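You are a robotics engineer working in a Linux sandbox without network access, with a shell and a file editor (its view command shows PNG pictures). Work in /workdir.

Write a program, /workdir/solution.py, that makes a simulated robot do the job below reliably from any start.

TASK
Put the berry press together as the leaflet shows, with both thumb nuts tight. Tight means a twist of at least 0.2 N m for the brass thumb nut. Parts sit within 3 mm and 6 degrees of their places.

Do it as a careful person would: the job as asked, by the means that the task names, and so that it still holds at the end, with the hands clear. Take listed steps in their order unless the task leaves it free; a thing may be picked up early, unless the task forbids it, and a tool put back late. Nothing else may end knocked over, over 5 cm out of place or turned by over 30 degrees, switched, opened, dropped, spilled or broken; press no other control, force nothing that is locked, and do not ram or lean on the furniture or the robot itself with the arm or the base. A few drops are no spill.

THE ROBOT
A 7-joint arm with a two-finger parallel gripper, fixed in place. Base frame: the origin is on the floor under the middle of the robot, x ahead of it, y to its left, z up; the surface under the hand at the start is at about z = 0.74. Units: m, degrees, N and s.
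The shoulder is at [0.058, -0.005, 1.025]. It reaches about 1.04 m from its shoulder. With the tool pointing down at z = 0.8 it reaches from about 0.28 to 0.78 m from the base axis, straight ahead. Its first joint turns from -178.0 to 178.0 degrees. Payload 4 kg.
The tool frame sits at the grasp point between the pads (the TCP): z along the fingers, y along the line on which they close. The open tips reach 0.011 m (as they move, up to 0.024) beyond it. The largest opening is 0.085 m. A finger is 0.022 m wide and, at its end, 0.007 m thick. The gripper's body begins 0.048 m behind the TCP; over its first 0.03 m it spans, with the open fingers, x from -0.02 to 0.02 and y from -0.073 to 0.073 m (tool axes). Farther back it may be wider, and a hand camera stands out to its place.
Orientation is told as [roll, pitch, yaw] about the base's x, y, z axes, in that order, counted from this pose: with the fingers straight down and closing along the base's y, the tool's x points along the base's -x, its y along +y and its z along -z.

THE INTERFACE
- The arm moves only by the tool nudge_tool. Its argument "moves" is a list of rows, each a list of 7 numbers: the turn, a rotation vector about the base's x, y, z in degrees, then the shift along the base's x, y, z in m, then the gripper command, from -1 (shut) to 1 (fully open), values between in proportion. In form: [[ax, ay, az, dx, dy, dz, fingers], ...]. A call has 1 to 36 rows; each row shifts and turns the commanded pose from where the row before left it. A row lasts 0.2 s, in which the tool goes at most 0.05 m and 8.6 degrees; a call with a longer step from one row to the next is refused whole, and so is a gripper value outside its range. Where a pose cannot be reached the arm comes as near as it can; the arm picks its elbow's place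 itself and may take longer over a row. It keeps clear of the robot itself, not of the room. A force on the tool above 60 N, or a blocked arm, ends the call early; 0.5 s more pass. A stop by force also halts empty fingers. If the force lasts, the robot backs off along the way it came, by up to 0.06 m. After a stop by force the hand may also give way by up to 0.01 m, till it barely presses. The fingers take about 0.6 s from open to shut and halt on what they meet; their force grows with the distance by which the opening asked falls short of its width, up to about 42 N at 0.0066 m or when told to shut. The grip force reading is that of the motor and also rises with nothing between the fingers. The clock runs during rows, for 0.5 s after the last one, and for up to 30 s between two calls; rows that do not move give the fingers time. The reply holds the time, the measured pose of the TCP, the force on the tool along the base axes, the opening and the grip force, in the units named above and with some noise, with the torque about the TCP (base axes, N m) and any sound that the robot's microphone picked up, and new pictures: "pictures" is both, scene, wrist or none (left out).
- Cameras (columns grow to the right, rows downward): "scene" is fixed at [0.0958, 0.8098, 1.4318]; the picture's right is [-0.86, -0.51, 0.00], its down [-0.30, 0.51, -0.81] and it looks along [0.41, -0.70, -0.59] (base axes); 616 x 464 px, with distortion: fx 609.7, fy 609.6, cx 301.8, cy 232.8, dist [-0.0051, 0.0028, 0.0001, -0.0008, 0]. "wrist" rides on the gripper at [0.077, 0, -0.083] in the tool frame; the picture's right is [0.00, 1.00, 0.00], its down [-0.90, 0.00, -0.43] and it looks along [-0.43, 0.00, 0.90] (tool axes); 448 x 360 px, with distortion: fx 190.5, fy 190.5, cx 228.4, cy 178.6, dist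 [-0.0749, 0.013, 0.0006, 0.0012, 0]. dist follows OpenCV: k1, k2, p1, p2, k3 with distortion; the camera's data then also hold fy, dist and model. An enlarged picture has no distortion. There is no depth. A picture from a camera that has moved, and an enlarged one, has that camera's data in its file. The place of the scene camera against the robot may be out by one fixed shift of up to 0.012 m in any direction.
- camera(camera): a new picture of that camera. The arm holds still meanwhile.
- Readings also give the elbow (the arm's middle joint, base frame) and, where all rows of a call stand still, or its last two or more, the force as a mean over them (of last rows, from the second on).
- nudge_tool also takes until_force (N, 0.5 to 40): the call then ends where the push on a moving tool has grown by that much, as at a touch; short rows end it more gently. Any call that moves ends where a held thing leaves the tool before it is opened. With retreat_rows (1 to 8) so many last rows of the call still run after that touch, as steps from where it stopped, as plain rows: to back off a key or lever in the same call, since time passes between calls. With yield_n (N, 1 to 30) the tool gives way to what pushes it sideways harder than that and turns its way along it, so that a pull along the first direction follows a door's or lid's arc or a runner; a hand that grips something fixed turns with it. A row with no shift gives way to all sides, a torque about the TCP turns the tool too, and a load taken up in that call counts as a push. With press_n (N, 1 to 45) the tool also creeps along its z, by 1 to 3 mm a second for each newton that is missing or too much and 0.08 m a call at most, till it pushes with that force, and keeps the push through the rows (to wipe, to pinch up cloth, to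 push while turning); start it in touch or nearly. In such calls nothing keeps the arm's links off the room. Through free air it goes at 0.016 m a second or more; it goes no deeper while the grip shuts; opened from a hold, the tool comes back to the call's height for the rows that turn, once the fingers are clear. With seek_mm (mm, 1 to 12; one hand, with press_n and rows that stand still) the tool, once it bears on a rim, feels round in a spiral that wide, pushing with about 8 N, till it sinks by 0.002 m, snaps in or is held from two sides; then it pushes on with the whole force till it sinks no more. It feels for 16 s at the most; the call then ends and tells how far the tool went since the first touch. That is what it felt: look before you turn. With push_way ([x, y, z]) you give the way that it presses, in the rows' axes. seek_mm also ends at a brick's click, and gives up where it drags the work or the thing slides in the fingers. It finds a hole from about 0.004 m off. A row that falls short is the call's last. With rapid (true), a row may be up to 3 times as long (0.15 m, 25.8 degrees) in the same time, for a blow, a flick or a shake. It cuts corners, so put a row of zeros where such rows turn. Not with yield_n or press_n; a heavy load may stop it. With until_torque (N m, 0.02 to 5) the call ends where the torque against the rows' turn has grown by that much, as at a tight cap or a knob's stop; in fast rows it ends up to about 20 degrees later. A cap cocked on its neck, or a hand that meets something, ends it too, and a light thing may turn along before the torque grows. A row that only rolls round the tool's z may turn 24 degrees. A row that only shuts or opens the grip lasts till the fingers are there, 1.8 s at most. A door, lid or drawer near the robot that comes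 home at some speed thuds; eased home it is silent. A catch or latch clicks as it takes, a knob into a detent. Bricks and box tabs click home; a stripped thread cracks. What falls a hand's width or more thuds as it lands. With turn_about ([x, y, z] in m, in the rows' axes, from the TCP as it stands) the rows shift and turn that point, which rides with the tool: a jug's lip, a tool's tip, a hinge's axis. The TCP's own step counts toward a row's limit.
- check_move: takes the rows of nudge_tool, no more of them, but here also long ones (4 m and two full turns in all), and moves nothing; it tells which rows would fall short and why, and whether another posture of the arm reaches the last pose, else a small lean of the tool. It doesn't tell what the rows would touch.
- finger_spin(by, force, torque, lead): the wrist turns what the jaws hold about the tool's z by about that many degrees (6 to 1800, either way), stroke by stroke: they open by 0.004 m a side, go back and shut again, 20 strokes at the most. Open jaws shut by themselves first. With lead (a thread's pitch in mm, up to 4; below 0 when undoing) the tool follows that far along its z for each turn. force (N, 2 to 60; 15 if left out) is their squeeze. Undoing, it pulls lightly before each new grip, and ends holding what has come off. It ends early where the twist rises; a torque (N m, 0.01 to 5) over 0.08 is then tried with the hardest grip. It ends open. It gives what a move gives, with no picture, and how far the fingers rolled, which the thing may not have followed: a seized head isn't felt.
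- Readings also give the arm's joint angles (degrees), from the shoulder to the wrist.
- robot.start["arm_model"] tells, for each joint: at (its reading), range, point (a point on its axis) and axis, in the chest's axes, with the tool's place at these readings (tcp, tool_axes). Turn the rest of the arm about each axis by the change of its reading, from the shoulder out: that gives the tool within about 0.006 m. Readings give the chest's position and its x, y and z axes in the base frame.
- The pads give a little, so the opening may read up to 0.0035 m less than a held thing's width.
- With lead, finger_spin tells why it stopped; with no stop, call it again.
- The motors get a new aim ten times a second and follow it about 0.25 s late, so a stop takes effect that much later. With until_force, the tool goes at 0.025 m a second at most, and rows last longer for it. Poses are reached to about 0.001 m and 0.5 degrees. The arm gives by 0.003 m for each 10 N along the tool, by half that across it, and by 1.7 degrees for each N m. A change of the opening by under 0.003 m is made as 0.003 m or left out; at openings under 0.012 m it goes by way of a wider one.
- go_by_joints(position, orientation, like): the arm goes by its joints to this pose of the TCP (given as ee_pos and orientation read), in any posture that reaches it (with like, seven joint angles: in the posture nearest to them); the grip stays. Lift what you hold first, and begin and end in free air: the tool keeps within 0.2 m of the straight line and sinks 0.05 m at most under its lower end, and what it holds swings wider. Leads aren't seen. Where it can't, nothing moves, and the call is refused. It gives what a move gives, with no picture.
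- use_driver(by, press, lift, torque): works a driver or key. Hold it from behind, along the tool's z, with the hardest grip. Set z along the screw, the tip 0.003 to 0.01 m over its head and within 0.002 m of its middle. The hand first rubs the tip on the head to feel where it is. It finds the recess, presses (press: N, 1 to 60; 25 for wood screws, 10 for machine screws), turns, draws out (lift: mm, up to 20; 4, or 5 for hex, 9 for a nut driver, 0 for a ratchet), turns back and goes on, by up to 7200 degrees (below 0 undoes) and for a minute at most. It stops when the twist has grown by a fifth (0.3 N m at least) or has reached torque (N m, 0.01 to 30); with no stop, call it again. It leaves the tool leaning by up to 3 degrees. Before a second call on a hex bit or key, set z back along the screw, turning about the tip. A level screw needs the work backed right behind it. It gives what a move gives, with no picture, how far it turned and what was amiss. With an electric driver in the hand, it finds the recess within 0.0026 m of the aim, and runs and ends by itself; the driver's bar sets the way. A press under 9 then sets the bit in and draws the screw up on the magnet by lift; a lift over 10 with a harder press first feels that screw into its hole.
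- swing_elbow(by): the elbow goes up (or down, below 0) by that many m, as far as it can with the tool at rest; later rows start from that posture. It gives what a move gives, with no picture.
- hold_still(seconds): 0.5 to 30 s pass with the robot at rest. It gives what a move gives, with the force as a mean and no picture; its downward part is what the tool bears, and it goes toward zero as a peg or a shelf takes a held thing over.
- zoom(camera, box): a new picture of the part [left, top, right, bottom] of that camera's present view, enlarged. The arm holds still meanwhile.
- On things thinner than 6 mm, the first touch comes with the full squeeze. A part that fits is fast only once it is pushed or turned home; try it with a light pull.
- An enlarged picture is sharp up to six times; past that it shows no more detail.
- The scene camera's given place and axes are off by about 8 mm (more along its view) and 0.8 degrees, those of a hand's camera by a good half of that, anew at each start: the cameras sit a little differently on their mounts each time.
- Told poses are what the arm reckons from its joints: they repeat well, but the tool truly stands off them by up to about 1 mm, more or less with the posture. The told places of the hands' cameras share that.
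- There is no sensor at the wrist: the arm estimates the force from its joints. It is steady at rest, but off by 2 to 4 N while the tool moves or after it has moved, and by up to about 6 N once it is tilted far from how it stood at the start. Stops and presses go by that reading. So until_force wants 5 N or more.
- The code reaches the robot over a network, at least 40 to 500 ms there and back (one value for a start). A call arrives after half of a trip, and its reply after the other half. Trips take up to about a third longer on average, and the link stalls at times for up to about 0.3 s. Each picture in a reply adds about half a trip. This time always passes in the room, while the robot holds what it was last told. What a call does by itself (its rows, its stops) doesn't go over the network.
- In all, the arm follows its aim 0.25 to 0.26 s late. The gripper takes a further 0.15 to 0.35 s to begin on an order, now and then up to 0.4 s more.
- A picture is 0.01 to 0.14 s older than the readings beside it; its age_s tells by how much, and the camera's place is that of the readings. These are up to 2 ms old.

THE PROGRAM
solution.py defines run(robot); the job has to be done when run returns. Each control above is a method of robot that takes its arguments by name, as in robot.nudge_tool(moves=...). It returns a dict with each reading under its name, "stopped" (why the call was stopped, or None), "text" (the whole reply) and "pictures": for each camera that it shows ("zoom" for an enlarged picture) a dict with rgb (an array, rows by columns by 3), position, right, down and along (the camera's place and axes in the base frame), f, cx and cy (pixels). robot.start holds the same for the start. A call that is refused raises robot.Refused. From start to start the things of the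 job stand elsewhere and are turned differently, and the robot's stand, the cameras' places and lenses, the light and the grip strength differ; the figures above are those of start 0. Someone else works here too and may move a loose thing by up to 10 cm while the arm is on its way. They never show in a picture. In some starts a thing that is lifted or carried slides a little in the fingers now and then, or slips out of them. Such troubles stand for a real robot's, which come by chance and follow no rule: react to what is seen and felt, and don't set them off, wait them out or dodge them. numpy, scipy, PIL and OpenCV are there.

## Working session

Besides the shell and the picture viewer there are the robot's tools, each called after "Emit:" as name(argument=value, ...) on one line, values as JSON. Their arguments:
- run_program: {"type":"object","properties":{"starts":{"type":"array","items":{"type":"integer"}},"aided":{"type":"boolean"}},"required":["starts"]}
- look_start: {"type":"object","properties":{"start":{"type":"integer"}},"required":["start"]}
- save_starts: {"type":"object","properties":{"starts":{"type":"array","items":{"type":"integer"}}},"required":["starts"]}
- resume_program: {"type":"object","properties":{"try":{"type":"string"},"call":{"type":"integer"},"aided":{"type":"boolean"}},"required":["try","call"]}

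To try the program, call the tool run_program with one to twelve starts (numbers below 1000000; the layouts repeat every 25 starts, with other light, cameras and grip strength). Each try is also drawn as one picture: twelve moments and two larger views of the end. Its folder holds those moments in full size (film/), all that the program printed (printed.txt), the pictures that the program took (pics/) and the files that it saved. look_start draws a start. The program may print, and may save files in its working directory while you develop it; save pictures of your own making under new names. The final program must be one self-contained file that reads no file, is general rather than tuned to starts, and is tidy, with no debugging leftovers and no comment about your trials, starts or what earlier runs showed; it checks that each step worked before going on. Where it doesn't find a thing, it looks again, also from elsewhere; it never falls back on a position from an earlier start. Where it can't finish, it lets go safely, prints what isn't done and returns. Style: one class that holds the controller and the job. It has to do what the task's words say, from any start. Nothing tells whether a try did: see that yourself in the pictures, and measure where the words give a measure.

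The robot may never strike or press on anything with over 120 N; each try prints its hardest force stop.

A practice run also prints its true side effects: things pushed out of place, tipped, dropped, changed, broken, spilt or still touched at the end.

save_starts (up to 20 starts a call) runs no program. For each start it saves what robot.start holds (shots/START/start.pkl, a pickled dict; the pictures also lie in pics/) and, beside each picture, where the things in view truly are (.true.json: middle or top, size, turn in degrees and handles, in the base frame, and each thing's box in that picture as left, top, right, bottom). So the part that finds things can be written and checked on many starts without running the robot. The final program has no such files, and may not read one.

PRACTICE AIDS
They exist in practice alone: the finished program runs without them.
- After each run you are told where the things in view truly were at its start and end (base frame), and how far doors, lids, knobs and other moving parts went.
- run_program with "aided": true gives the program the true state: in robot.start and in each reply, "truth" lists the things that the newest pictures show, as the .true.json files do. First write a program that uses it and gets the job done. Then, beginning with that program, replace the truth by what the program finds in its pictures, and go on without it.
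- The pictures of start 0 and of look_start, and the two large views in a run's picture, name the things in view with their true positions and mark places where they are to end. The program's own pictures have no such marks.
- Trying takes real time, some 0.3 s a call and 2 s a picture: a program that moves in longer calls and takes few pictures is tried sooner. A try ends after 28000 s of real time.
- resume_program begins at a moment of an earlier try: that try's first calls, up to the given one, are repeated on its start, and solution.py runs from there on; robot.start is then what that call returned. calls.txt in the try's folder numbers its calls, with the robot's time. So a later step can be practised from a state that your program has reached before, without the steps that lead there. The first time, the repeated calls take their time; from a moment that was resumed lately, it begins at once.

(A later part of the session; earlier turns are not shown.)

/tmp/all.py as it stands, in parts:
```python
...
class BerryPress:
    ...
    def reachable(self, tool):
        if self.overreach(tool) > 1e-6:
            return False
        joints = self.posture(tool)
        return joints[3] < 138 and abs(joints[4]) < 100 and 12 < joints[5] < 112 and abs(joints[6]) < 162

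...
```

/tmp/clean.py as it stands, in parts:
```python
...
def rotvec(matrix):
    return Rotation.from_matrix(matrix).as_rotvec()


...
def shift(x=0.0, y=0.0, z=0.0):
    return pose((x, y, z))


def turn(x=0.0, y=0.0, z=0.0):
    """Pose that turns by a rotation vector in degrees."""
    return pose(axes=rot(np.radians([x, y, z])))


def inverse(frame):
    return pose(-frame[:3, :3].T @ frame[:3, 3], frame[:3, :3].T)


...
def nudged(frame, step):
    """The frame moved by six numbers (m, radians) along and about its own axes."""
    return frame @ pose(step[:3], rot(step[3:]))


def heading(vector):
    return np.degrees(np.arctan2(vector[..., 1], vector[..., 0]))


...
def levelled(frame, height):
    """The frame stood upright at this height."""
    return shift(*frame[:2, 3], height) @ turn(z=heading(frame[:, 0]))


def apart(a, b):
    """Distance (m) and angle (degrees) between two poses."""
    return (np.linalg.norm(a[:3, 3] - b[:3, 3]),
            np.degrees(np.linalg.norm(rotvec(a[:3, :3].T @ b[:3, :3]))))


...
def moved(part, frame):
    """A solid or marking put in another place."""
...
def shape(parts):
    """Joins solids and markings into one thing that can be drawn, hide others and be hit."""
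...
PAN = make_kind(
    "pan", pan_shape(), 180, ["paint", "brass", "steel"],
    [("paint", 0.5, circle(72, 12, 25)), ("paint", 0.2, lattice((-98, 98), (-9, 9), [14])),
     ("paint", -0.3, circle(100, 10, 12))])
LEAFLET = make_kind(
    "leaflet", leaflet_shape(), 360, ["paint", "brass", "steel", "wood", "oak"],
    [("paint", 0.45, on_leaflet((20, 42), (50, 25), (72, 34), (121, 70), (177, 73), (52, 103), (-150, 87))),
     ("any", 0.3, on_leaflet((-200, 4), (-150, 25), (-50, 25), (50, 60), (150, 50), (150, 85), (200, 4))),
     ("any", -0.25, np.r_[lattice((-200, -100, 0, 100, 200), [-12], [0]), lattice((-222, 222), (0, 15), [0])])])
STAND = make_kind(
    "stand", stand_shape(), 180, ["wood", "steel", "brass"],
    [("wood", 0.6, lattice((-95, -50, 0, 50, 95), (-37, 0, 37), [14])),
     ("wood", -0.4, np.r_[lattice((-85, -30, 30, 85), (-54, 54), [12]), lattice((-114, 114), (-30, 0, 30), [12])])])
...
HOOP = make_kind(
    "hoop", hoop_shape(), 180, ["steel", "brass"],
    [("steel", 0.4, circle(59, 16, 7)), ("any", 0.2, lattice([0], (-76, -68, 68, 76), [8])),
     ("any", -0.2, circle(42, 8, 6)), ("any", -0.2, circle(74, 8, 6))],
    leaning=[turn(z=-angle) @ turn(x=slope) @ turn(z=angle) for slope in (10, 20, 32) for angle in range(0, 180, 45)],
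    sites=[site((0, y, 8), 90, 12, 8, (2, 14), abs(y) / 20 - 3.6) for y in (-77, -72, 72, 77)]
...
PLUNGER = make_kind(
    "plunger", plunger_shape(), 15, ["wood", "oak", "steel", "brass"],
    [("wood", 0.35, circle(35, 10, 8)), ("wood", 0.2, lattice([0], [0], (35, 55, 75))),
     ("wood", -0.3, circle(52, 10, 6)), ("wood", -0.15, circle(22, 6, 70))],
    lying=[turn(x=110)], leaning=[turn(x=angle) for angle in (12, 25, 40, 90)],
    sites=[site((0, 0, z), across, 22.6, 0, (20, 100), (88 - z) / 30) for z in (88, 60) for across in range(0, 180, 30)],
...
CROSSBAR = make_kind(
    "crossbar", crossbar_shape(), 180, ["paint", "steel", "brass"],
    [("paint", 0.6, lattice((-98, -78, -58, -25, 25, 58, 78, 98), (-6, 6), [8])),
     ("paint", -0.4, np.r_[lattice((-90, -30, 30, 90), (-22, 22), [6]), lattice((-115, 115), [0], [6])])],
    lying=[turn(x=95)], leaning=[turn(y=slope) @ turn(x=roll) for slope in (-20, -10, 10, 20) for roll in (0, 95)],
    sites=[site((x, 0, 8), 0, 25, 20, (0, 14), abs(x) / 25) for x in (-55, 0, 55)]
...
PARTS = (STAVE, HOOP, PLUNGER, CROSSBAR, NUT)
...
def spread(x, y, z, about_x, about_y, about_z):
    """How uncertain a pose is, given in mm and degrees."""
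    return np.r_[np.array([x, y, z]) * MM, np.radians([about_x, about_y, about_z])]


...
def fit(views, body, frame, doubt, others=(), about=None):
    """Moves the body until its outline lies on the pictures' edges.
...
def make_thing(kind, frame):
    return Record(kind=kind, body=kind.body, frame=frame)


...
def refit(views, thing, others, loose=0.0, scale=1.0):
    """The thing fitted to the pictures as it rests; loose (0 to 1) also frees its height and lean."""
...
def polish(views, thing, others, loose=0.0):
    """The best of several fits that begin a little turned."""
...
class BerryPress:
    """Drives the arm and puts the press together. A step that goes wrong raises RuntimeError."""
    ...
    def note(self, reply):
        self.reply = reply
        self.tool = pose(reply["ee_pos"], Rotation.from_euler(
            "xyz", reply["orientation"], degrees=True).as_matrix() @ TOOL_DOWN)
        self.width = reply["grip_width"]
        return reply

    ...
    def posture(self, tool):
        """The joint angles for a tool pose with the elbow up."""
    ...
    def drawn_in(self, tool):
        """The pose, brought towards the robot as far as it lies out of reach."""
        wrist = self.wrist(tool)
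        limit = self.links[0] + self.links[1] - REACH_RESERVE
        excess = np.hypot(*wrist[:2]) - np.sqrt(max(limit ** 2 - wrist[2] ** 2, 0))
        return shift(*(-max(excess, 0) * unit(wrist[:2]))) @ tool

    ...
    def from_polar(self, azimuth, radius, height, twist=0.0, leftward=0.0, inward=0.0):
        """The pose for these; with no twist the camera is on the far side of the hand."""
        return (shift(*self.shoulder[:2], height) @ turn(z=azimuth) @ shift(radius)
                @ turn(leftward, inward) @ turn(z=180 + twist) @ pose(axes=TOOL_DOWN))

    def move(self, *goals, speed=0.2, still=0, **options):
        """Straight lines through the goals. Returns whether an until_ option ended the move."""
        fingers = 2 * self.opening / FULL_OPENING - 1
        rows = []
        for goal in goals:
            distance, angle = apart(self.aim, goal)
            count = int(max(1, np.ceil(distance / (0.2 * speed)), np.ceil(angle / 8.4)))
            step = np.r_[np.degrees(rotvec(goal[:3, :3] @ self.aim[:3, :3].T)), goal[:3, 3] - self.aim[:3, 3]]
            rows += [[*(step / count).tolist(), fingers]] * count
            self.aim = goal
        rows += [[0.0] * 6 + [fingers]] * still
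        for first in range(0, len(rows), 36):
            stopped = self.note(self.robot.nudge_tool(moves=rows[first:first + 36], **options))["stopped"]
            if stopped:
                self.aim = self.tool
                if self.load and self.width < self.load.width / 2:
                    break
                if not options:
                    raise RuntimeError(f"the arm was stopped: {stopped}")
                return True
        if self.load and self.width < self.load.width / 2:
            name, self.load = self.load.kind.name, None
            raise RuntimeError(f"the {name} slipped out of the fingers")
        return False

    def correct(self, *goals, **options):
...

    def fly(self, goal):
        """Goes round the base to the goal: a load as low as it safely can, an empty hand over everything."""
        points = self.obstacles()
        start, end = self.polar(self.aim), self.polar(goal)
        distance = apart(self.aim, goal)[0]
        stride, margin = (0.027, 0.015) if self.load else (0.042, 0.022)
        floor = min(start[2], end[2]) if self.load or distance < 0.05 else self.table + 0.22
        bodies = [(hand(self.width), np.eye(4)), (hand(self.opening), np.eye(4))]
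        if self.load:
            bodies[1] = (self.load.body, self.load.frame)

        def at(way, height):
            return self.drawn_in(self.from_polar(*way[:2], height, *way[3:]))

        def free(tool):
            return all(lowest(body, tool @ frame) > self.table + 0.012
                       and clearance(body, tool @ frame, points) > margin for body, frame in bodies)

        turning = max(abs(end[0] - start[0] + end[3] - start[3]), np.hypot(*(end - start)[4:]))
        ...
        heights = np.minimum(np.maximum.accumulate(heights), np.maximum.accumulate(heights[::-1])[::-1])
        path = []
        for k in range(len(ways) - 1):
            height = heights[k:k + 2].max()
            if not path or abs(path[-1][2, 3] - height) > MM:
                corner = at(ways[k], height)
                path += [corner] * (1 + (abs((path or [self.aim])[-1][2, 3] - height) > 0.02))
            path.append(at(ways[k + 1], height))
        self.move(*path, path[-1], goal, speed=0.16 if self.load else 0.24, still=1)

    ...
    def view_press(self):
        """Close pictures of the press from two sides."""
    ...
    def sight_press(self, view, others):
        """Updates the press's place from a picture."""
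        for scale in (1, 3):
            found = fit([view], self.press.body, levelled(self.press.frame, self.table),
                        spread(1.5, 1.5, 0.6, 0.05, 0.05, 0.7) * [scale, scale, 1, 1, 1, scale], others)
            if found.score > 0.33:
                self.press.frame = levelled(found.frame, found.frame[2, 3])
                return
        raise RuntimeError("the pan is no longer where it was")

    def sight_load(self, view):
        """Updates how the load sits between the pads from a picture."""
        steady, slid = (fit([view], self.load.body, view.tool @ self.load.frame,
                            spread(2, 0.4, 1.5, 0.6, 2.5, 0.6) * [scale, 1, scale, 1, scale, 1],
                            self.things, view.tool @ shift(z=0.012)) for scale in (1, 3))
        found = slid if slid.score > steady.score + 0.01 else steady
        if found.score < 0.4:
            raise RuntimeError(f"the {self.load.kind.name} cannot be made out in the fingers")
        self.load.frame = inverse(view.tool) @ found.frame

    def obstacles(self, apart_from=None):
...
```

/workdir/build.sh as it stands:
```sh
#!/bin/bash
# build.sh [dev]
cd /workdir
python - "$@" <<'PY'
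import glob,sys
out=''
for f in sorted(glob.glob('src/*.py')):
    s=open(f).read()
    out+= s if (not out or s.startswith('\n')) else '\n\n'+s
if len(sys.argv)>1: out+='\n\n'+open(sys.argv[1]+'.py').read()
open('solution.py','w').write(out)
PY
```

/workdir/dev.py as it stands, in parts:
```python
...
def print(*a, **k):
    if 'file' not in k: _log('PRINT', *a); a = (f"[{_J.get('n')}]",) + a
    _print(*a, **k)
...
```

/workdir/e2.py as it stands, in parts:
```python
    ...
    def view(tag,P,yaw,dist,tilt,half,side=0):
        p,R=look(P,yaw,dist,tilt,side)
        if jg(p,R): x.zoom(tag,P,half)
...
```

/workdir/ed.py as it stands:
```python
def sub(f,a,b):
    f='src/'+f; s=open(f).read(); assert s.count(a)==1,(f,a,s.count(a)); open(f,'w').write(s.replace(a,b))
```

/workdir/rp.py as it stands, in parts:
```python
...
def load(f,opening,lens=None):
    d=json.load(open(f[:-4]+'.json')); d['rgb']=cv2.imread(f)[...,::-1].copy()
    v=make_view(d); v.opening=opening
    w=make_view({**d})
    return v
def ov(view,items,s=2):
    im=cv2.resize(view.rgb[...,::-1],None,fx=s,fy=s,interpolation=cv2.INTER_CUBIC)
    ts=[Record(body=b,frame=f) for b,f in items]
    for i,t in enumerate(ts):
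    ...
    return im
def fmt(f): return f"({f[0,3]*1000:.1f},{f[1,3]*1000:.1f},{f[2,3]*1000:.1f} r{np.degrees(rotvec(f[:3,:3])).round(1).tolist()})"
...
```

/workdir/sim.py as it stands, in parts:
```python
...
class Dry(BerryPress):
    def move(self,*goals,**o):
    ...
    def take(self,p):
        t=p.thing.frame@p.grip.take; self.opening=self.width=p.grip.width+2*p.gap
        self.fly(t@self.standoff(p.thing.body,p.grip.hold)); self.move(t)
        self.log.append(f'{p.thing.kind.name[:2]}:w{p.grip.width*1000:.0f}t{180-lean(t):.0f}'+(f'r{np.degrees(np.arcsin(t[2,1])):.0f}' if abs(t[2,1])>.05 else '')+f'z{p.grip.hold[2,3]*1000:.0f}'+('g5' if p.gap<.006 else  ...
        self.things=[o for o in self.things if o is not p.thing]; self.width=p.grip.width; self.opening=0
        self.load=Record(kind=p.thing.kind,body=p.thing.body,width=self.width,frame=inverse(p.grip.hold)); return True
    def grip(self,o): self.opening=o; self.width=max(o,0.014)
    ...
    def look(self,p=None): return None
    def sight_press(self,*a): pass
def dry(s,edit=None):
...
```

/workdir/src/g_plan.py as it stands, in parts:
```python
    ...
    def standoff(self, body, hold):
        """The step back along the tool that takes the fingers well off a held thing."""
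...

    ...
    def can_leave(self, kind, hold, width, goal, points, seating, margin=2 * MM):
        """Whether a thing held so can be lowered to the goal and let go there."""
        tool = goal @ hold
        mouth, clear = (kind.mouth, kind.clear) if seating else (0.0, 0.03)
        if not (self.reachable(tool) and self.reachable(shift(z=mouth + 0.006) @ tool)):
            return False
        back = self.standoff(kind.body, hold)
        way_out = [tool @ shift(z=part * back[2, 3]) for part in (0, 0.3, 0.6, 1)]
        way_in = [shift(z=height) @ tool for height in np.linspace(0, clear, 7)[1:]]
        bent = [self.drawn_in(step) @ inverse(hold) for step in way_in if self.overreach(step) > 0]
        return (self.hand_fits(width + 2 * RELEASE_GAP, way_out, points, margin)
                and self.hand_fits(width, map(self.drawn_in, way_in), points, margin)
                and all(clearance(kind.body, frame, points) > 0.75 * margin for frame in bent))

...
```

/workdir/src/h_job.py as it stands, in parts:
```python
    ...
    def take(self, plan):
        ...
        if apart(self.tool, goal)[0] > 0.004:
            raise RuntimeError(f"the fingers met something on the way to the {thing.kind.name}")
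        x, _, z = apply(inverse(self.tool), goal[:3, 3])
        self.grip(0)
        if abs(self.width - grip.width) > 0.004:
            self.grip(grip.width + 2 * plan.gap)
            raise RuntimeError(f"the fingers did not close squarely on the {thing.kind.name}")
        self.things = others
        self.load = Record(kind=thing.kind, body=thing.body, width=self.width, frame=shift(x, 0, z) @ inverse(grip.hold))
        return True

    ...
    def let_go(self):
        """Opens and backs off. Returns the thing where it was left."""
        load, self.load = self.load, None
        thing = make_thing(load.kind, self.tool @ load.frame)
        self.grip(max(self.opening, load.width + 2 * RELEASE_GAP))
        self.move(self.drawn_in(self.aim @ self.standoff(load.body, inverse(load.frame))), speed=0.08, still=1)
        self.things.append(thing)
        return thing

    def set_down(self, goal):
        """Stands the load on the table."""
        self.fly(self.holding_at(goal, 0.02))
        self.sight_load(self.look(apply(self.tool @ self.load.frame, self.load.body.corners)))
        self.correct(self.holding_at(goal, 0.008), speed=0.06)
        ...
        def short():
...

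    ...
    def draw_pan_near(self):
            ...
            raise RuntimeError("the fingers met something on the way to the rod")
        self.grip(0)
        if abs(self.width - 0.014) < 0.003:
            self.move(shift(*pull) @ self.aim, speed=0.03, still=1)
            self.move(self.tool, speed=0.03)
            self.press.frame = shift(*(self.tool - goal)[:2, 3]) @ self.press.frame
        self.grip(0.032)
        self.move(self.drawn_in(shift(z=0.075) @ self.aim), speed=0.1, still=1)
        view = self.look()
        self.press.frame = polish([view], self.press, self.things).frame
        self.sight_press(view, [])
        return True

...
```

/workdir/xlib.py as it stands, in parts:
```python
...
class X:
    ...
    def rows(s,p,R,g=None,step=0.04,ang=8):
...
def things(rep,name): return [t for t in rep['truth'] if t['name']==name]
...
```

View /tmp/m.jpg

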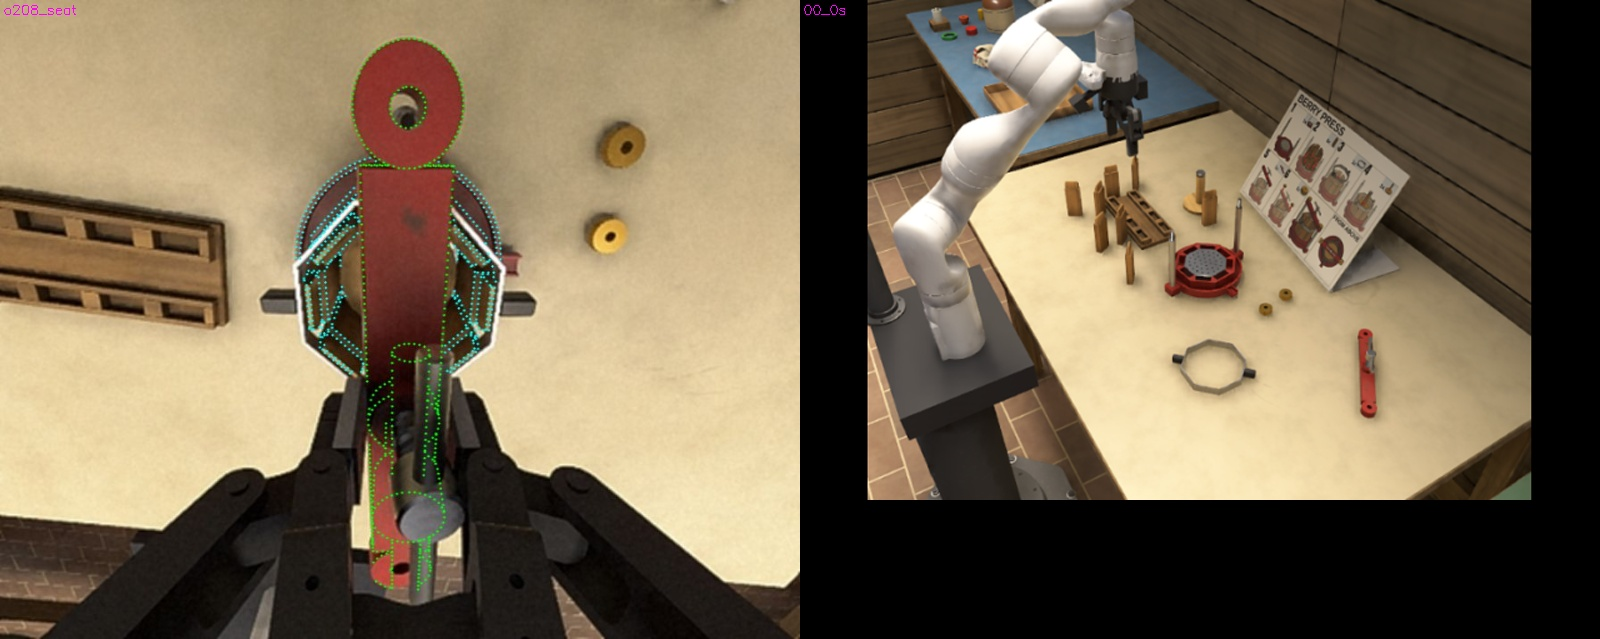

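```bash
cd /workdir && python - <<'E'
from ed import sub
sub('a_geom.py','''def heading(vector):''','''def between(a, b, part):
    """The pose this part of the way from a to b."""
    step = inverse(a) @ b
    return nudged(a, part * np.r_[step[:3, 3], rotvec(step[:3, :3])])


def heading(vector):''')
sub('f_survey.py','''        steady, slid = (fit([view], self.load.body, view.tool @ self.load.frame,
                            spread(2, 0.4, 1.5, 0.6, 2.5, 0.6) * [scale, 1, scale, 1, scale, 1],
                            self.things, view.tool @ shift(z=0.012)) for scale in (1, 3))
        found = slid if slid.score > steady.score + 0.01 else steady
        if found.score < 0.4:
            raise RuntimeError(f"the {self.load.kind.name} cannot be made out in the fingers")
        self.load.frame = inverse(view.tool) @ found.frame
''','''        load = self.load
        guesses = [(load.frame, spread(2, 0.4, 1.5, 0.6, 2.5, 0.6)), (load.frame, spread(6, 0.4, 4.5, 0.6, 7.5, 0.6))]
        guesses += [(frame, spread(2, 1, 3, 2.5, 2.5, 1)) for frame in load.unsquared]
        steady, *others = (fit([view], load.body, view.tool @ frame, doubt, self.things, view.tool @ shift(z=0.012))
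                           for frame, doubt in guesses)
        found = max([steady] + [other for other in others if other.score > steady.score + 0.01],
                    key=lambda result: result.score)
        if found.score < 0.4:
            raise RuntimeError(f"the {load.kind.name} cannot be made out in the fingers")
        load.frame, load.unsquared = inverse(view.tool) @ found.frame, []
''')
sub('h_job.py','''        self.load = Record(kind=thing.kind, body=thing.body, width=self.width, frame=shift(x, 0, z) @ inverse(grip.hold))
''','''        frames = [shift(x, 0, z) @ inverse(between(grip.hold, grip.take, part)) for part in (0, 0.5, 1)]
        self.load = Record(kind=thing.kind, body=thing.body, width=self.width, frame=frames[0],
                           unsquared=frames[1:] if apart(grip.hold, grip.take)[1] > 1 else [])
''')
sub('f_survey.py','''        for scale in (1, 3):
            found = fit([view], self.press.body, levelled(self.press.frame, self.table),
                        spread(1.5, 1.5, 0.6, 0.05, 0.05, 0.7) * [scale, scale, 1, 1, 1, scale], others)
            if found.score > 0.33:
                self.press.frame = levelled(found.frame, found.frame[2, 3])
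                return
        raise RuntimeError("the pan is no longer where it was")
''','''        steady, pushed = (fit([view], self.press.body, levelled(self.press.frame, self.table),
                              spread(1.5, 1.5, 0.6, 0.05, 0.05, 0.7) * [scale, scale, 1, 1, 1, scale], others)
                          for scale in (1, 3))
        found = pushed if pushed.score > steady.score + 0.03 else steady
        if found.score < 0.39:
            raise RuntimeError("the pan is no longer where it was")
        self.press.frame = levelled(found.frame, found.frame[2, 3])
''')
sub('h_job.py','''        view = self.look()
        self.press.frame = polish([view], self.press, self.things).frame
        self.sight_press(view, [])
        return True''','''        self.press.frame = levelled(polish(self.view_press(), self.press, self.things).frame, self.table)
        return True''')
sub('e_arm.py','''        """Straight lines through the goals. Returns whether an until_ option ended the move."""''',
'''        """Straight lines through the goals. Returns whether an until_ option or the arm's reach ended it early."""''')
sub('e_arm.py','''        for first in range(0, len(rows), 36):
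            stopped = self.note(self.robot.nudge_tool(moves=rows[first:first + 36], **options))["stopped"]
            if stopped:
                self.aim = self.tool
                if self.load and self.width < self.load.width / 2:
                    break
                if not options:
                    raise RuntimeError(f"the arm was stopped: {stopped}")
                return True
        if self.load and self.width < self.load.width / 2:
            name, self.load = self.load.kind.name, None
            raise RuntimeError(f"the {name} slipped out of the fingers")
        return False
''','''        for first in range(0, len(rows), 36):
            reply = self.note(self.robot.nudge_tool(moves=rows[first:first + 36], **options))
            ended = bool(reply["stopped"]) or "out of reach" in reply["text"]
            if ended:
                self.aim = self.tool
            if self.load and self.width < self.load.width / 2:
                name, self.load = self.load.kind.name, None
                raise RuntimeError(f"the {name} slipped out of the fingers")
            if reply["stopped"] and not options:
                raise RuntimeError(f"the arm was stopped: {reply['stopped']}")
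            if ended:
                return True
        return False
''')
sub('e_arm.py','''    def fly(self, goal):
        """Goes round the base to the goal: a load as low as it safely can, an empty hand over everything."""
        points''','''    def fly(self, goal):
        """Goes to the goal, with the wrist less bent on the way if the arm falls short."""
        for most_bend in (110, 103, 96):
            self.move(*self.route(goal, most_bend), speed=0.16 if self.load else 0.24, still=1)
            if apart(self.tool, goal)[0] < 0.01:
                return
        raise RuntimeError("the arm does not get where it should")

    def route(self, goal, most_bend):
        """A way round the base: for a load as low as is safe, for an empty hand over everything."""
        points''')
sub('e_arm.py','''            return self.drawn_in(self.from_polar(*way[:2], height, *way[3:]))
''','''            for part in np.arange(1, 0, -0.06):
                tool = self.drawn_in(self.from_polar(*way[:2], height, way[3], *part * way[4:]))
                if self.posture(tool)[5] < most_bend:
                    break
            return tool
''')
sub('e_arm.py','''        self.move(*path, path[-1], goal, speed=0.16 if self.load else 0.24, still=1)''','''        return [*path, path[-1], goal]''')
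E
sed -i 's/frame=inverse(p.grip.hold)); return True/frame=inverse(p.grip.hold),unsquared=[]); return True/; s/    def sight_press(self,\*a): pass/    def sight_press(self,*a): pass\n    def view_press(self): return []/' sim.py
./build.sh; cat src/[a-h]*.py > /tmp/clean.py; cat >> rp.py <<'E'
KINDS={k.name:k for k in (PAN,LEAFLET,STAND)+PARTS}
def state(run,n):
    d=pickle.load(open(f'{run}/s{n:04d}.pkl','rb')); v=Record(**d['view'],rgb=cv2.imdecode(d['png'],1)); v.slopes=None
    j=BerryPress.__new__(BerryPress); j.table=d['table']; j.lens_error=d['lens']; j.things=[make_thing(KINDS[k],f) for k,f in d['things']]; j.press=j.things[0]
    j.seats=[Record(kind=k,frame=f,filled=False) for k in PARTS for f in k.seats]
    for s,fl in zip(j.seats,d['filled']):
        s.filled=fl
        if fl:
            parts=[moved(p,s.frame) for p in s.kind.body.parts]
            if s.kind is HOOP or s.kind is PLUNGER: parts=[Record(**{**vars(p),'edges':p.edges[:0]}) for p in parts]
            j.press.body=shape(j.press.body.parts+parts)
    j.load=d['load'] and Record(kind=KINDS[d['load'][0]],body=KINDS[d['load'][0]].body,frame=d['load'][1],unsquared=[])
    return j,v
E
cat > t9.py <<'E'
exec(open('rp.py').read())
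j,v=state('runs/018_start6',208); f0=j.load.frame
c=shift(0,0,.017)
j.load.unsquared=[f0@c@turn(x=a)@inverse(c) for a in (-15,-7.5,7.5,15)]
j.sight_load(v); print(fmt(inverse(f0)@j.load.frame), refit([v],make_thing(CROSSBAR,v.tool@j.load.frame),[],0,.1).score)
cv2.imwrite('/tmp/m.jpg',ov(v,[(CROSSBAR.body,v.tool@j.load.frame)]))
E
python t9.py; timeout 500 python sim.py 5 10 16 18 | cut -c1-400
```

```text
(0.3,2.7,1.9 r[7.9, 0.1, -0.2]) 0.6112523299994664
5 11s st:w34t0z85 st:w34t0z90 st:w14t0z86 st:w14t0z86 st:w14t0z80 st:w14t0z80 st:w14t15z90 st:w34t0z72 >park90/t0 st:w34t30z69 >park0/t60 st:w14t0z86 ho:w12t0z27 pl:w23t0z96 cr:w25t15z29 nu:w27t0z27 nu:w27t0z27
10 15s drag st:w34t0z85 st:w34t0z85 st:w14t0z86 st:w14t0z86 st:w14t15z80g5 st:w14t8r-8z80 st:w14t60r4z101 !reach[-13, 67, 0, 14, -16, 125, -32] st:w34t15z66 >park90/t15 st:w34t30z54g5 >park0/t60 st:w14t0z86 ho:w12t0z27 pl:w23t15z96 cr:w25t0z27 nu:w27t0z27 nu:w27t0z27
16 9s !reach[5, 12, 0, 86, 0, 82, 175] st:w34t0z85 st:w34t0z85 st:w14t0z91 st:w14t0z86 st:w14t0z86 st:w14t0z86 st:w14t0z86 st:w34t31r7z70 >park0/t60 st:w14t0z80 ho:w12t0z30 pl:w23t0z96 cr:w25t30z31 nu:w27t0z27 nu:w27t0z27
18 12s drag st:w34t0z85 st:w34t0z85 st:w14t0z86 st:w14t0z86 st:w14t0z80 st:w14t0z80 st:w14t15z90 st:w34t30z78 >park0/t30 st:w14t0z86 ho:w12t0z27 pl:w23t15z96 cr:w25t0z27 nu:w27t0z27 nu:w27t15z29 >park0/t15 nu:w27t0z27
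```

View /tmp/m.jpg

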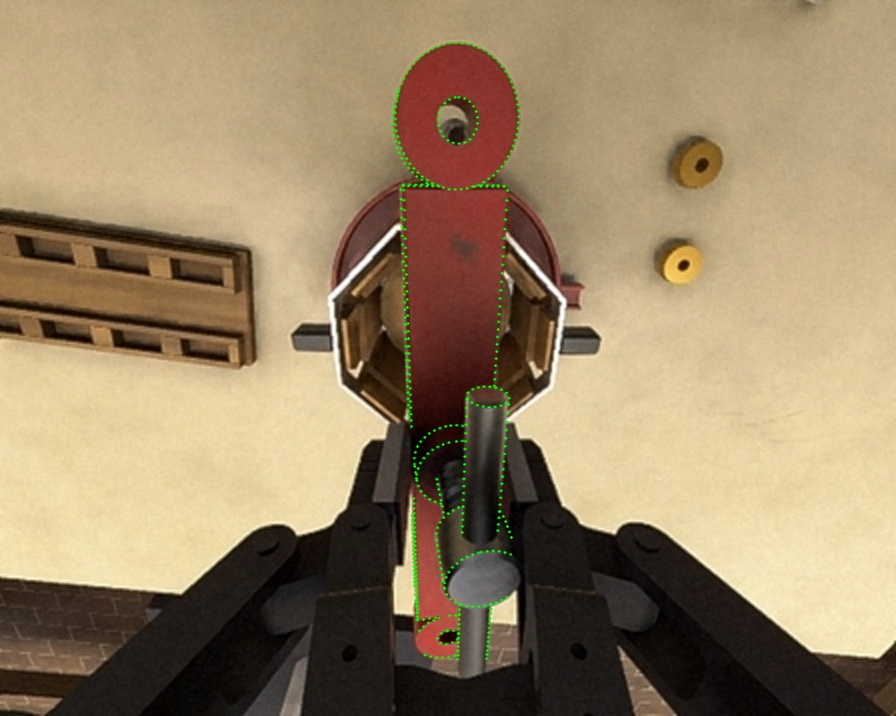

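```bash
cd /workdir && python - <<'E'
from ed import sub
sub('g_plan.py','''        if not (self.reachable(tool) and self.reachable(shift(z=mouth + 0.006) @ tool)):
            return False
        back = self.standoff(kind.body, hold)
''','''        back = self.standoff(kind.body, hold)
        if not all(map(self.reachable, (tool, shift(z=mouth + 0.006) @ tool, self.drawn_in(shift(z=clear) @ tool),
                                        self.drawn_in(tool @ back)))):
            return False
''')
E
./build.sh; timeout 570 python sim.py 0 1 2 3 5 6 8 9 10 14 16 17 18 | cut -c1-400 | grep "reach\|FAIL\|^10"; ./build.sh dev
```

```text
2 25s !reach[5, 14, 0, 93, 0, 73, 175] st:w34t0z85 st:w34t0z85 st:w14t0z80 st:w14t0z86 st:w14t0z86 st:w14t0z86 st:w14t15z80 st:w14t15z36 >park90/t15 st:w14t60z101 ho:w12t0z27 pl:w23t0z96 cr:w25t15z29 nu:w27t0z27 nu:w27t15z30 >park0/t15 nu:w27t0z27
6 8s !reach[6, 12, 0, 88, 0, 79, 174] st:w34t0z85 st:w34t0z85 st:w14t0z86 st:w14t0z86 st:w14t0z86 st:w14t0z80 st:w14t0z86 st:w14t0z86 ho:w12t0z30 pl:w23t0z96 cr:w25t15r15z34 nu:w27t0z27 nu:w27t0z27
10 14s drag st:w34t0z85 st:w34t0z85 st:w14t0z86 st:w14t0z86 st:w14t15z80g5 st:w14t8r-8z80 st:w14t45z85 >park0/t45 st:w14t0z86 st:w34t15z66 >park90/t15 st:w34t30z54g5 >park0/t60 st:w14t0z86 ho:w12t0z27 pl:w23t15z96 cr:w25t0z27 nu:w27t0z27 nu:w27t0z27
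16 9s !reach[5, 12, 0, 86, 0, 82, 175] st:w34t0z85 st:w34t0z85 st:w14t0z91 st:w14t0z86 st:w14t0z86 st:w14t0z86 st:w14t0z86 st:w34t31r7z70 >park0/t60 st:w14t0z80 ho:w12t0z30 pl:w23t0z96 cr:w25t30z31 nu:w27t0z27 nu:w27t0z27
```

Emit:
run_program(starts=[8,14,16,17])

```text
start 8: the program ran to its end; ended at 575 s after 245 calls; force stops 0; side effects: none; picture: runs/019_start8/film.png
truly, at the start (base frame, m): press pan middle [0.695, 0.043, 0.824], turned -92.0 degrees; oak stave middle [0.421, 0.154, 0.79], turned -133.0 degrees; oak stave middle [0.526, 0.499, 0.79], turned -16.0 degrees; oak stave middle [0.742, 0.314, 0.79], turned -64.0 degrees; oak stave middle [0.454, 0.229, 0.747], turned -68.0 degrees; oak stave middle [0.426, 0.345, 0.79], turned -83.0 degrees; oak stave middle [0.455, 0.411, 0.79], turned -60.0 degrees; oak stave middle [0.561, 0.176, 0.79], turned -70.0 degrees; oak stave middle [0.523, 0.098, 0.79], turned 155.0 degrees; steel hoop middle [0.452, -0.065, 0.748], turned 156.0 degrees; wooden plunger middle [0.71, 0.432, 0.791], turned 25.0 degrees; crossbar middle [0.723, -0.282, 0.769], turned 174.0 degrees; brass thumb nut middle [0.503, -0.33, 0.747], turned 14.0 degrees; brass thumb nut middle [0.304, -0.149, 0.747], turned 7.0 degrees
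truly, at the end (base frame, m): press pan middle [0.695, 0.043, 0.824], turned -92.0 degrees; oak stave middle [0.758, 0.04, 0.804], turned -92.0 degrees; oak stave middle [0.669, 0.081, 0.804], turned 43.0 degrees; oak stave middle [0.666, 0.007, 0.804], turned -47.0 degrees; oak stave middle [0.652, 0.045, 0.804], turned 88.0 degrees; oak stave middle [0.744, 0.079, 0.804], turned 133.0 degrees; oak stave middle [0.741, 0.004, 0.804], turned -137.0 degrees; oak stave middle [0.707, 0.095, 0.804], turned -2.0 degrees; oak stave middle [0.703, -0.01, 0.804], turned 178.0 degrees; steel hoop middle [0.705, 0.043, 0.844], turned 87.0 degrees; wooden plunger middle [0.705, 0.043, 0.829], turned -18.0 degrees; crossbar middle [0.705, 0.043, 0.915], turned -92.0 degrees; brass thumb nut middle [0.503, -0.33, 0.747], turned 14.0 degrees; brass thumb nut middle [0.304, -0.149, 0.747], turned 7.0 degrees; press leaflet middle [0.939, 0.098, 0.873], turned -91.0 degrees
[245] done (partial)
[245] sim 574s real 446s cpu 55s

start 14: the program ran to its end; ended at 451 s after 219 calls; force stops 0; side effects: none; picture: runs/019_start14/film.png
truly, at the start (base frame, m): press pan middle [0.621, 0.084, 0.824], turned -5.0 degrees; oak stave middle [0.52, 0.27, 0.802], turned 81.0 degrees; oak stave middle [0.63, 0.396, 0.79], turned -156.0 degrees; oak stave middle [0.443, 0.366, 0.79], turned -115.0 degrees; oak stave middle [0.566, 0.478, 0.79], turned -78.0 degrees; oak stave middle [0.787, 0.192, 0.79], turned 69.0 degrees; oak stave middle [0.464, 0.134, 0.79], turned 73.0 degrees; oak stave middle [0.474, 0.354, 0.79], turned 86.0 degrees; oak stave middle [0.714, 0.358, 0.79], turned -42.0 degrees; steel hoop middle [0.368, -0.08, 0.748], turned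 -68.0 degrees; wooden plunger middle [0.672, 0.264, 0.791], turned -70.0 degrees; crossbar middle [0.694, -0.272, 0.769], turned -111.0 degrees; brass thumb nut middle [0.578, -0.25, 0.747], turned -31.0 degrees; brass thumb nut middle [0.671, -0.077, 0.747], turned -4.0 degrees
truly, at the end (base frame, m): press pan middle [0.621, 0.084, 0.824], turned -5.0 degrees; oak stave middle [0.674, 0.089, 0.804], turned 85.0 degrees; oak stave middle [0.662, 0.127, 0.804], turned 130.0 degrees; oak stave middle [0.656, 0.053, 0.804], turned -140.0 degrees; oak stave middle [0.626, 0.146, 0.804], turned 175.0 degrees; oak stave middle [0.618, 0.041, 0.804], turned -5.0 degrees; oak stave middle [0.588, 0.134, 0.804], turned 40.0 degrees; oak stave middle [0.569, 0.098, 0.804], turned 85.0 degrees; oak stave middle [0.581, 0.059, 0.804], turned -49.0 degrees; steel hoop middle [0.621, 0.094, 0.844], turned -5.0 degrees; wooden plunger middle [0.621, 0.094, 0.829], turned -91.0 degrees; crossbar middle [0.621, 0.093, 0.915], turned -5.0 degrees; brass thumb nut middle [0.578, -0.25, 0.747], turned -31.0 degrees; brass thumb nut middle [0.671, -0.077, 0.747], turned -4.0 degrees; press leaflet middle [0.935, 0.091, 0.873], turned -95.0 degrees; stave stand middle [0.531, 0.322, 0.752], turned -94.0 degrees
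[219] done (partial)
[219] sim 450s real 377s cpu 56s

start 16: the program ran to its end; ended at 433 s after 232 calls; force stops 0; side effects: none; picture: runs/019_start16/film.png
truly, at the start (base frame, m): press pan middle [0.475, -0.107, 0.824], turned 61.0 degrees; oak stave middle [0.459, 0.308, 0.79], turned -144.0 degrees; oak stave middle [0.64, 0.247, 0.79], turned 144.0 degrees; oak stave middle [0.486, 0.174, 0.79], turned 80.0 degrees; oak stave middle [0.491, 0.058, 0.79], turned 17.0 degrees; oak stave middle [0.598, 0.31, 0.79], turned -96.0 degrees; oak stave middle [0.419, 0.229, 0.747], turned 95.0 degrees; oak stave middle [0.464, 0.1, 0.79], turned -4.0 degrees; oak stave middle [0.438, 0.174, 0.79], turned 126.0 degrees; steel hoop middle [0.45, -0.353, 0.748], turned 75.0 degrees; wooden plunger middle [0.691, 0.013, 0.791], turned -164.0 degrees; crossbar middle [0.775, -0.455, 0.769], turned -168.0 degrees; brass thumb nut middle [0.714, -0.221, 0.747], turned 159.0 degrees; brass thumb nut middle [0.691, -0.349, 0.747], turned -146.0 degrees; stave stand middle [0.55, 0.179, 0.752], turned -90.0 degrees
truly, at the end (base frame, m): press pan middle [0.475, -0.107, 0.824], turned 61.0 degrees; oak stave middle [0.481, -0.153, 0.804], turned -164.0 degrees; oak stave middle [0.451, -0.052, 0.804], turned -164.0 degrees; oak stave middle [0.492, -0.056, 0.804], turned 151.0 degrees; oak stave middle [0.517, -0.087, 0.804], turned -74.0 degrees; oak stave middle [0.416, -0.117, 0.804], turned 106.0 degrees; oak stave middle [0.42, -0.077, 0.804], turned -118.0 degrees; oak stave middle [0.513, -0.128, 0.804], turned 61.0 degrees; oak stave middle [0.441, -0.149, 0.804], turned 151.0 degrees; steel hoop middle [0.466, -0.101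, 0.844], turned 62.0 degrees; wooden plunger middle [0.467, -0.102, 0.829], turned -168.0 degrees; crossbar middle [0.467, -0.102, 0.915], turned -118.0 degrees; brass thumb nut middle [0.714, -0.221, 0.747], turned 159.0 degrees; brass thumb nut middle [0.691, -0.349, 0.747], turned -146.0 degrees
[232] done (partial)
[232] sim 433s real 372s cpu 53s

start 17: the program ran to its end; ended at 612 s after 274 calls; force stops 0; side effects: none; picture: runs/019_start17/film.png
truly, at the start (base frame, m): press pan middle [0.693, -0.126, 0.824], turned -180.0 degrees; oak stave middle [0.474, -0.121, 0.79], turned 79.0 degrees; oak stave middle [0.459, 0.133, 0.79], turned -16.0 degrees; oak stave middle [0.585, 0.048, 0.802], turned -63.0 degrees; oak stave middle [0.434, 0.085, 0.79], turned 87.0 degrees; oak stave middle [0.713, 0.005, 0.79], turned 107.0 degrees; oak stave middle [0.666, 0.238, 0.79], turned 52.0 degrees; oak stave middle [0.492, 0.181, 0.79], turned 85.0 degrees; oak stave middle [0.465, -0.02, 0.79], turned -141.0 degrees; steel hoop middle [0.447, -0.328, 0.748], turned -135.0 degrees; wooden plunger middle [0.726, 0.141, 0.791], turned -25.0 degrees; crossbar middle [0.683, -0.393, 0.769], turned 79.0 degrees; brass thumb nut middle [0.707, -0.25, 0.747], turned -81.0 degrees; brass thumb nut middle [0.756, -0.278, 0.747], turned -91.0 degrees
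truly, at the end (base frame, m): press pan middle [0.644, -0.125, 0.824], turned 180.0 degrees; oak stave middle [0.606, -0.097, 0.804], turned -135.0 degrees; oak stave middle [0.644, -0.082, 0.804], turned 0.0 degrees; oak stave middle [0.591, -0.134, 0.804], turned -90.0 degrees; oak stave middle [0.643, -0.188, 0.804], turned 0.0 degrees; oak stave middle [0.697, -0.135, 0.804], turned 90.0 degrees; oak stave middle [0.681, -0.097, 0.804], turned -45.0 degrees; oak stave middle [0.605, -0.172, 0.804], turned -45.0 degrees; oak stave middle [0.681, -0.172, 0.804], turned -135.0 degrees; steel hoop middle [0.643, -0.134, 0.844], turned 180.0 degrees; wooden plunger middle [0.643, -0.134, 0.829], turned -66.0 degrees; crossbar middle [0.643, -0.134, 0.915], turned 180.0 degrees; brass thumb nut middle [0.707, -0.25, 0.747], turned -81.0 degrees; brass thumb nut middle [0.756, -0.278, 0.747], turned -91.0 degrees; stave stand middle [0.578, 0.09, 0.752], turned -83.0 degrees; press leaflet middle [0.943, -0.16, 0.873], turned -87.0 degrees
[182] Setback: the stave slipped out of the fingers.
[274] done (partial)
[274] sim 612s real 489s cpu 83s
```

```bash
cd /workdir; ls runs | tail -8; for d in runs/019_*; do echo == $d; grep -E "PRINT|STOP|SHORT|OFF|dragged" $d/log.txt | head -20; done; cat dev.py; wc -l src/*.py
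```

```text
017_start1
018_start10
018_start5
018_start6
019_start14
019_start16
019_start17
019_start8
== runs/019_start14
[219 t=450 r=378] PRINT done (partial)
[219 t=450 r=378] PRINT sim 450s real 377s cpu 56s
== runs/019_start16
[232 t=433 r=372] PRINT done (partial)
[232 t=433 r=372] PRINT sim 433s real 372s cpu 53s
== runs/019_start17
[37 t=105 r=109]    OFF (-1.5,-10.6,-0.8 r[0.8, 0.1, -0.2]) [-30.2, 38.5, -24.4, 87.3, 17.7, 57.2, -88.7]
[44 t=118 r=117] dragged (-47.4,-4.2,-0.0 r[-0.0, -0.0, 3.8])
[101 t=235 r=201]    OFF (-0.7,-8.8,0.3 r[0.7, 0.3, -0.1]) [-28.9, 37.8, -22.2, 88.2, 16.4, 56.4, -87.8]
[108 t=248 r=209] dragged (-3.9,-0.2,-0.8 r[0.0, 0.0, -0.3])
[182 t=404 r=325]    nudge_tool STOP stopped in row 4: the held thing left the tool;  F [-0.6, -1.1, -1.6] T [0.2, 0.01, -0.08] w 0.0 z 0.8805 
[182 t=406 r=325] PRINT Setback: the stave slipped out of the fingers.
[274 t=612 r=489] PRINT done (partial)
[274 t=612 r=489] PRINT sim 612s real 489s cpu 83s
== runs/019_start8
[245 t=574 r=446] PRINT done (partial)
[245 t=574 r=446] PRINT sim 574s real 446s cpu 55s
# ---- dev logging (not part of the final program)
import time as _time
_LOG = open('log.txt', 'w')
_J = {}
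_T0 = _time.time()
SKIP = ('nut',)
def _log(*a):
    j = _J.get('j')
    print(f"[{_J.get('n',0)} t={j.reply['time_s']:.0f} r={_time.time()-_T0:.0f}]" if j else '', *a, file=_LOG, flush=True)
def _fmt(f):
    return f"({f[0,3]*1000:.1f},{f[1,3]*1000:.1f},{f[2,3]*1000:.1f} r{np.degrees(rotvec(f[:3,:3])).round(1).tolist()})"
def _overlay(view, items, name):
    im = cv2.resize(view.rgb[..., ::-1], None, fx=2, fy=2, interpolation=cv2.INTER_CUBIC)
    ts = [Record(body=b, frame=f) for b, f in items]
    for i, t in enumerate(ts):
        for p in outline(view, t.body, t.frame, [o for o in ts if o is not t], 3.0).pixels:
            cv2.circle(im, tuple(int(round(v * 16)) for v in (p + .5) * 2 - .5), 12, [(255, 255, 0), (0, 255, 0)][i % 2], -1, cv2.LINE_AA, 4)
    cv2.imwrite(f"o{_J['n']:03d}_{name}.jpg", im, [1, 80])
class _Robot:
    def __init__(s, r): s.r = r; s.start = r.start; s.Refused = r.Refused
    def __getattr__(s, k):
        def call(**a):
            _J['n'] = _J.get('n', 0) + 1
            out = getattr(s.r, k)(**a)
            if out.get('truth'): _J['truth'] = out['truth']
            if out.get('stopped') or k == 'finger_spin': _log('  ', k, 'STOP', str(out.get('stopped'))[:48], 'F', out.get('wrist_force'), 'T', out.get('torque'), 'w', out.get('grip_width'), 'z', out['ee_pos'][2], out.get('fingers rolled', ''))
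            if 'sound' in out.get('text', '').lower() or 'heard' in out.get('text', '').lower(): _log('   SOUND', [l for l in out['text'].split('\n') if 'sound' in l.lower() or 'heard' in l.lower()])
            if 'short' in out.get('text', '').lower(): _log('   SHORT', [l for l in out['text'].split('\n') if 'short' in l.lower()])
            return out
        return call
_fit0 = fit
def fit(*a, **k):
    _J['fit'] = r = _fit0(*a, **k); _J['best'] = max(_J.get('prev', 0), r.score); _J['prev'] = r.score; return r
class _Done(Exception): pass
class Dev(BerryPress):
    def __init__(s, r):
        super().__init__(r); _J['j'] = s
    def look(s, points=None):
        s.view = v = super().look(points)
        import pickle
        pickle.dump(dict(png=cv2.imencode('.jpg', v.rgb, [1, 97])[1], view={k: x for k, x in vars(v).items() if k != 'rgb'}, lens=s.lens_error, table=s.table,
                         things=[(t.kind.name, t.frame) for t in s.things], load=s.load and (s.load.kind.name, s.load.frame), filled=[x.filled for x in s.seats]), open(f"s{_J['n']:04d}.pkl", 'wb'))
        return v
    def survey(s, o):
        super().survey(o)
        _log('survey', len(s.things), 'lens', (s.lens_error[:3] * 1000).round(1), 'table', round(s.table, 4), *[f"{t.kind.name[:3]}{np.round(apply(t.frame,t.body.middle)*1000).astype(int).tolist()}L{lean(t.frame):.0f}/{getattr(t,'score',0):.2f}" for t in s.things])
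    def take(s, p):
        t = p.thing.frame @ p.grip.take; f0 = p.thing.frame
        _log('take', p.thing.kind.name, _fmt(f0), f'w{p.grip.width*1000:.0f} tilt{180-lean(t):.0f} roll{np.degrees(np.arcsin(t[2,1])):.0f} q7 {s.posture(t)[6]:.0f} gap{p.gap*1000:.0f} hold', (p.grip.hold[:3, 3] * 1000).round())
        try: return super().take(p)
        finally:
            _log('   seen', _fmt(inverse(f0) @ p.thing.frame), f"score {_J['best']:.2f} width {s.width*1000:.1f} F {s.reply['grip_force']}")
            _overlay(s.view, [(p.thing.body, p.thing.frame)], 'take')
    def sight_load(s, v):
        f0 = s.load.frame
        try: super().sight_load(v)
        finally: _log('   load', _fmt(inverse(f0) @ s.load.frame), f"{_J['best']:.2f}")
    def sight_press(s, v, o):
        f0 = s.press.frame
        try: super().sight_press(v, o)
        finally:
            _log('   press', _fmt(inverse(f0) @ s.press.frame), f"{_J['fit'].score:.2f}")
            if s.load: _overlay(v, [(s.press.body, s.press.frame), (s.load.body, v.tool @ s.load.frame)], 'seat')
    def insert(s, seat):
        s.seat = seat; _log('insert', _fmt(seat))
        try: super().insert(seat)
        finally: s.seat = None
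    def move(s, *g, **o):
        r = super().move(*g, **o)
        if getattr(s, 'seat', None) is not None and s.load and o.get('speed', 1) < 0.04:
            _log('   at', _fmt(inverse(s.press.frame @ s.seat) @ s.tool @ s.load.frame), 'F', s.reply['wrist_force'])
        elif g and not r and apart(s.tool, g[-1])[0] > 0.004: _log('   OFF', _fmt(inverse(g[-1]) @ s.tool), s.reply['joint angles'])
        return r
    def sight_seated(s, thing):
        f0 = thing.frame
        try: super().sight_seated(thing)
        finally:
            _log('   seated', thing.kind.name, _fmt(inverse(f0) @ thing.frame), f"z {(thing.frame[2,3]-s.press.frame[2,3])*1000:.1f} {_J['best']:.2f}")
            _overlay(s.view, [(s.press.body, s.press.frame), (thing.body, thing.frame)], 'confirm')
    def search_seats(s, kind):
        r = super().search_seats(kind); _log('search_seats', [(_fmt(inverse(s.press.frame) @ t.frame), round(t.score, 2)) for t in r]); return r
    def next_seat(s):
        keep = s.seats
        s.seats = [x for x in keep if x.kind.name not in SKIP]
        try:
            if all(x.filled for x in s.seats): raise _Done()
            return super().next_seat()
        finally: s.seats = keep
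    def set_down(s, goal):
        _log('set_down', _fmt(goal)); super().set_down(goal); _log('   now', _fmt(inverse(goal) @ s.things[-1].frame), f"{_J['fit'].score:.2f}")
    def draw_pan_near(s):
        f0 = s.press.frame; r = super().draw_pan_near()
        if r: _log('dragged', _fmt(inverse(f0) @ s.press.frame))
        return r
    def clear_off(s):
        import sys
        _log('clear_off'); super().clear_off()
_print = print
def print(*a, **k):
    if 'file' not in k: _log('PRINT', *a); a = (f"[{_J.get('n')}]",) + a
    _print(*a, **k)
def run(robot):
    t0 = _time.time(); c0 = _time.process_time()
    j = Dev(_Robot(robot))
    try: j.assemble()
    except _Done: j.clear_off(); print('done (partial)')
    print(f"sim {j.reply['time_s']:.0f}s real {_time.time()-t0:.0f}s cpu {_time.process_time()-c0:.0f}s")
  218 src/a_geom.py
  122 src/b_parts.py
  126 src/b_zkinds.py
  200 src/c_vision.py
  176 src/d_search.py
  217 src/e_arm.py
  110 src/f_survey.py
   90 src/g_plan.py
  302 src/h_job.py
 1561 total
```

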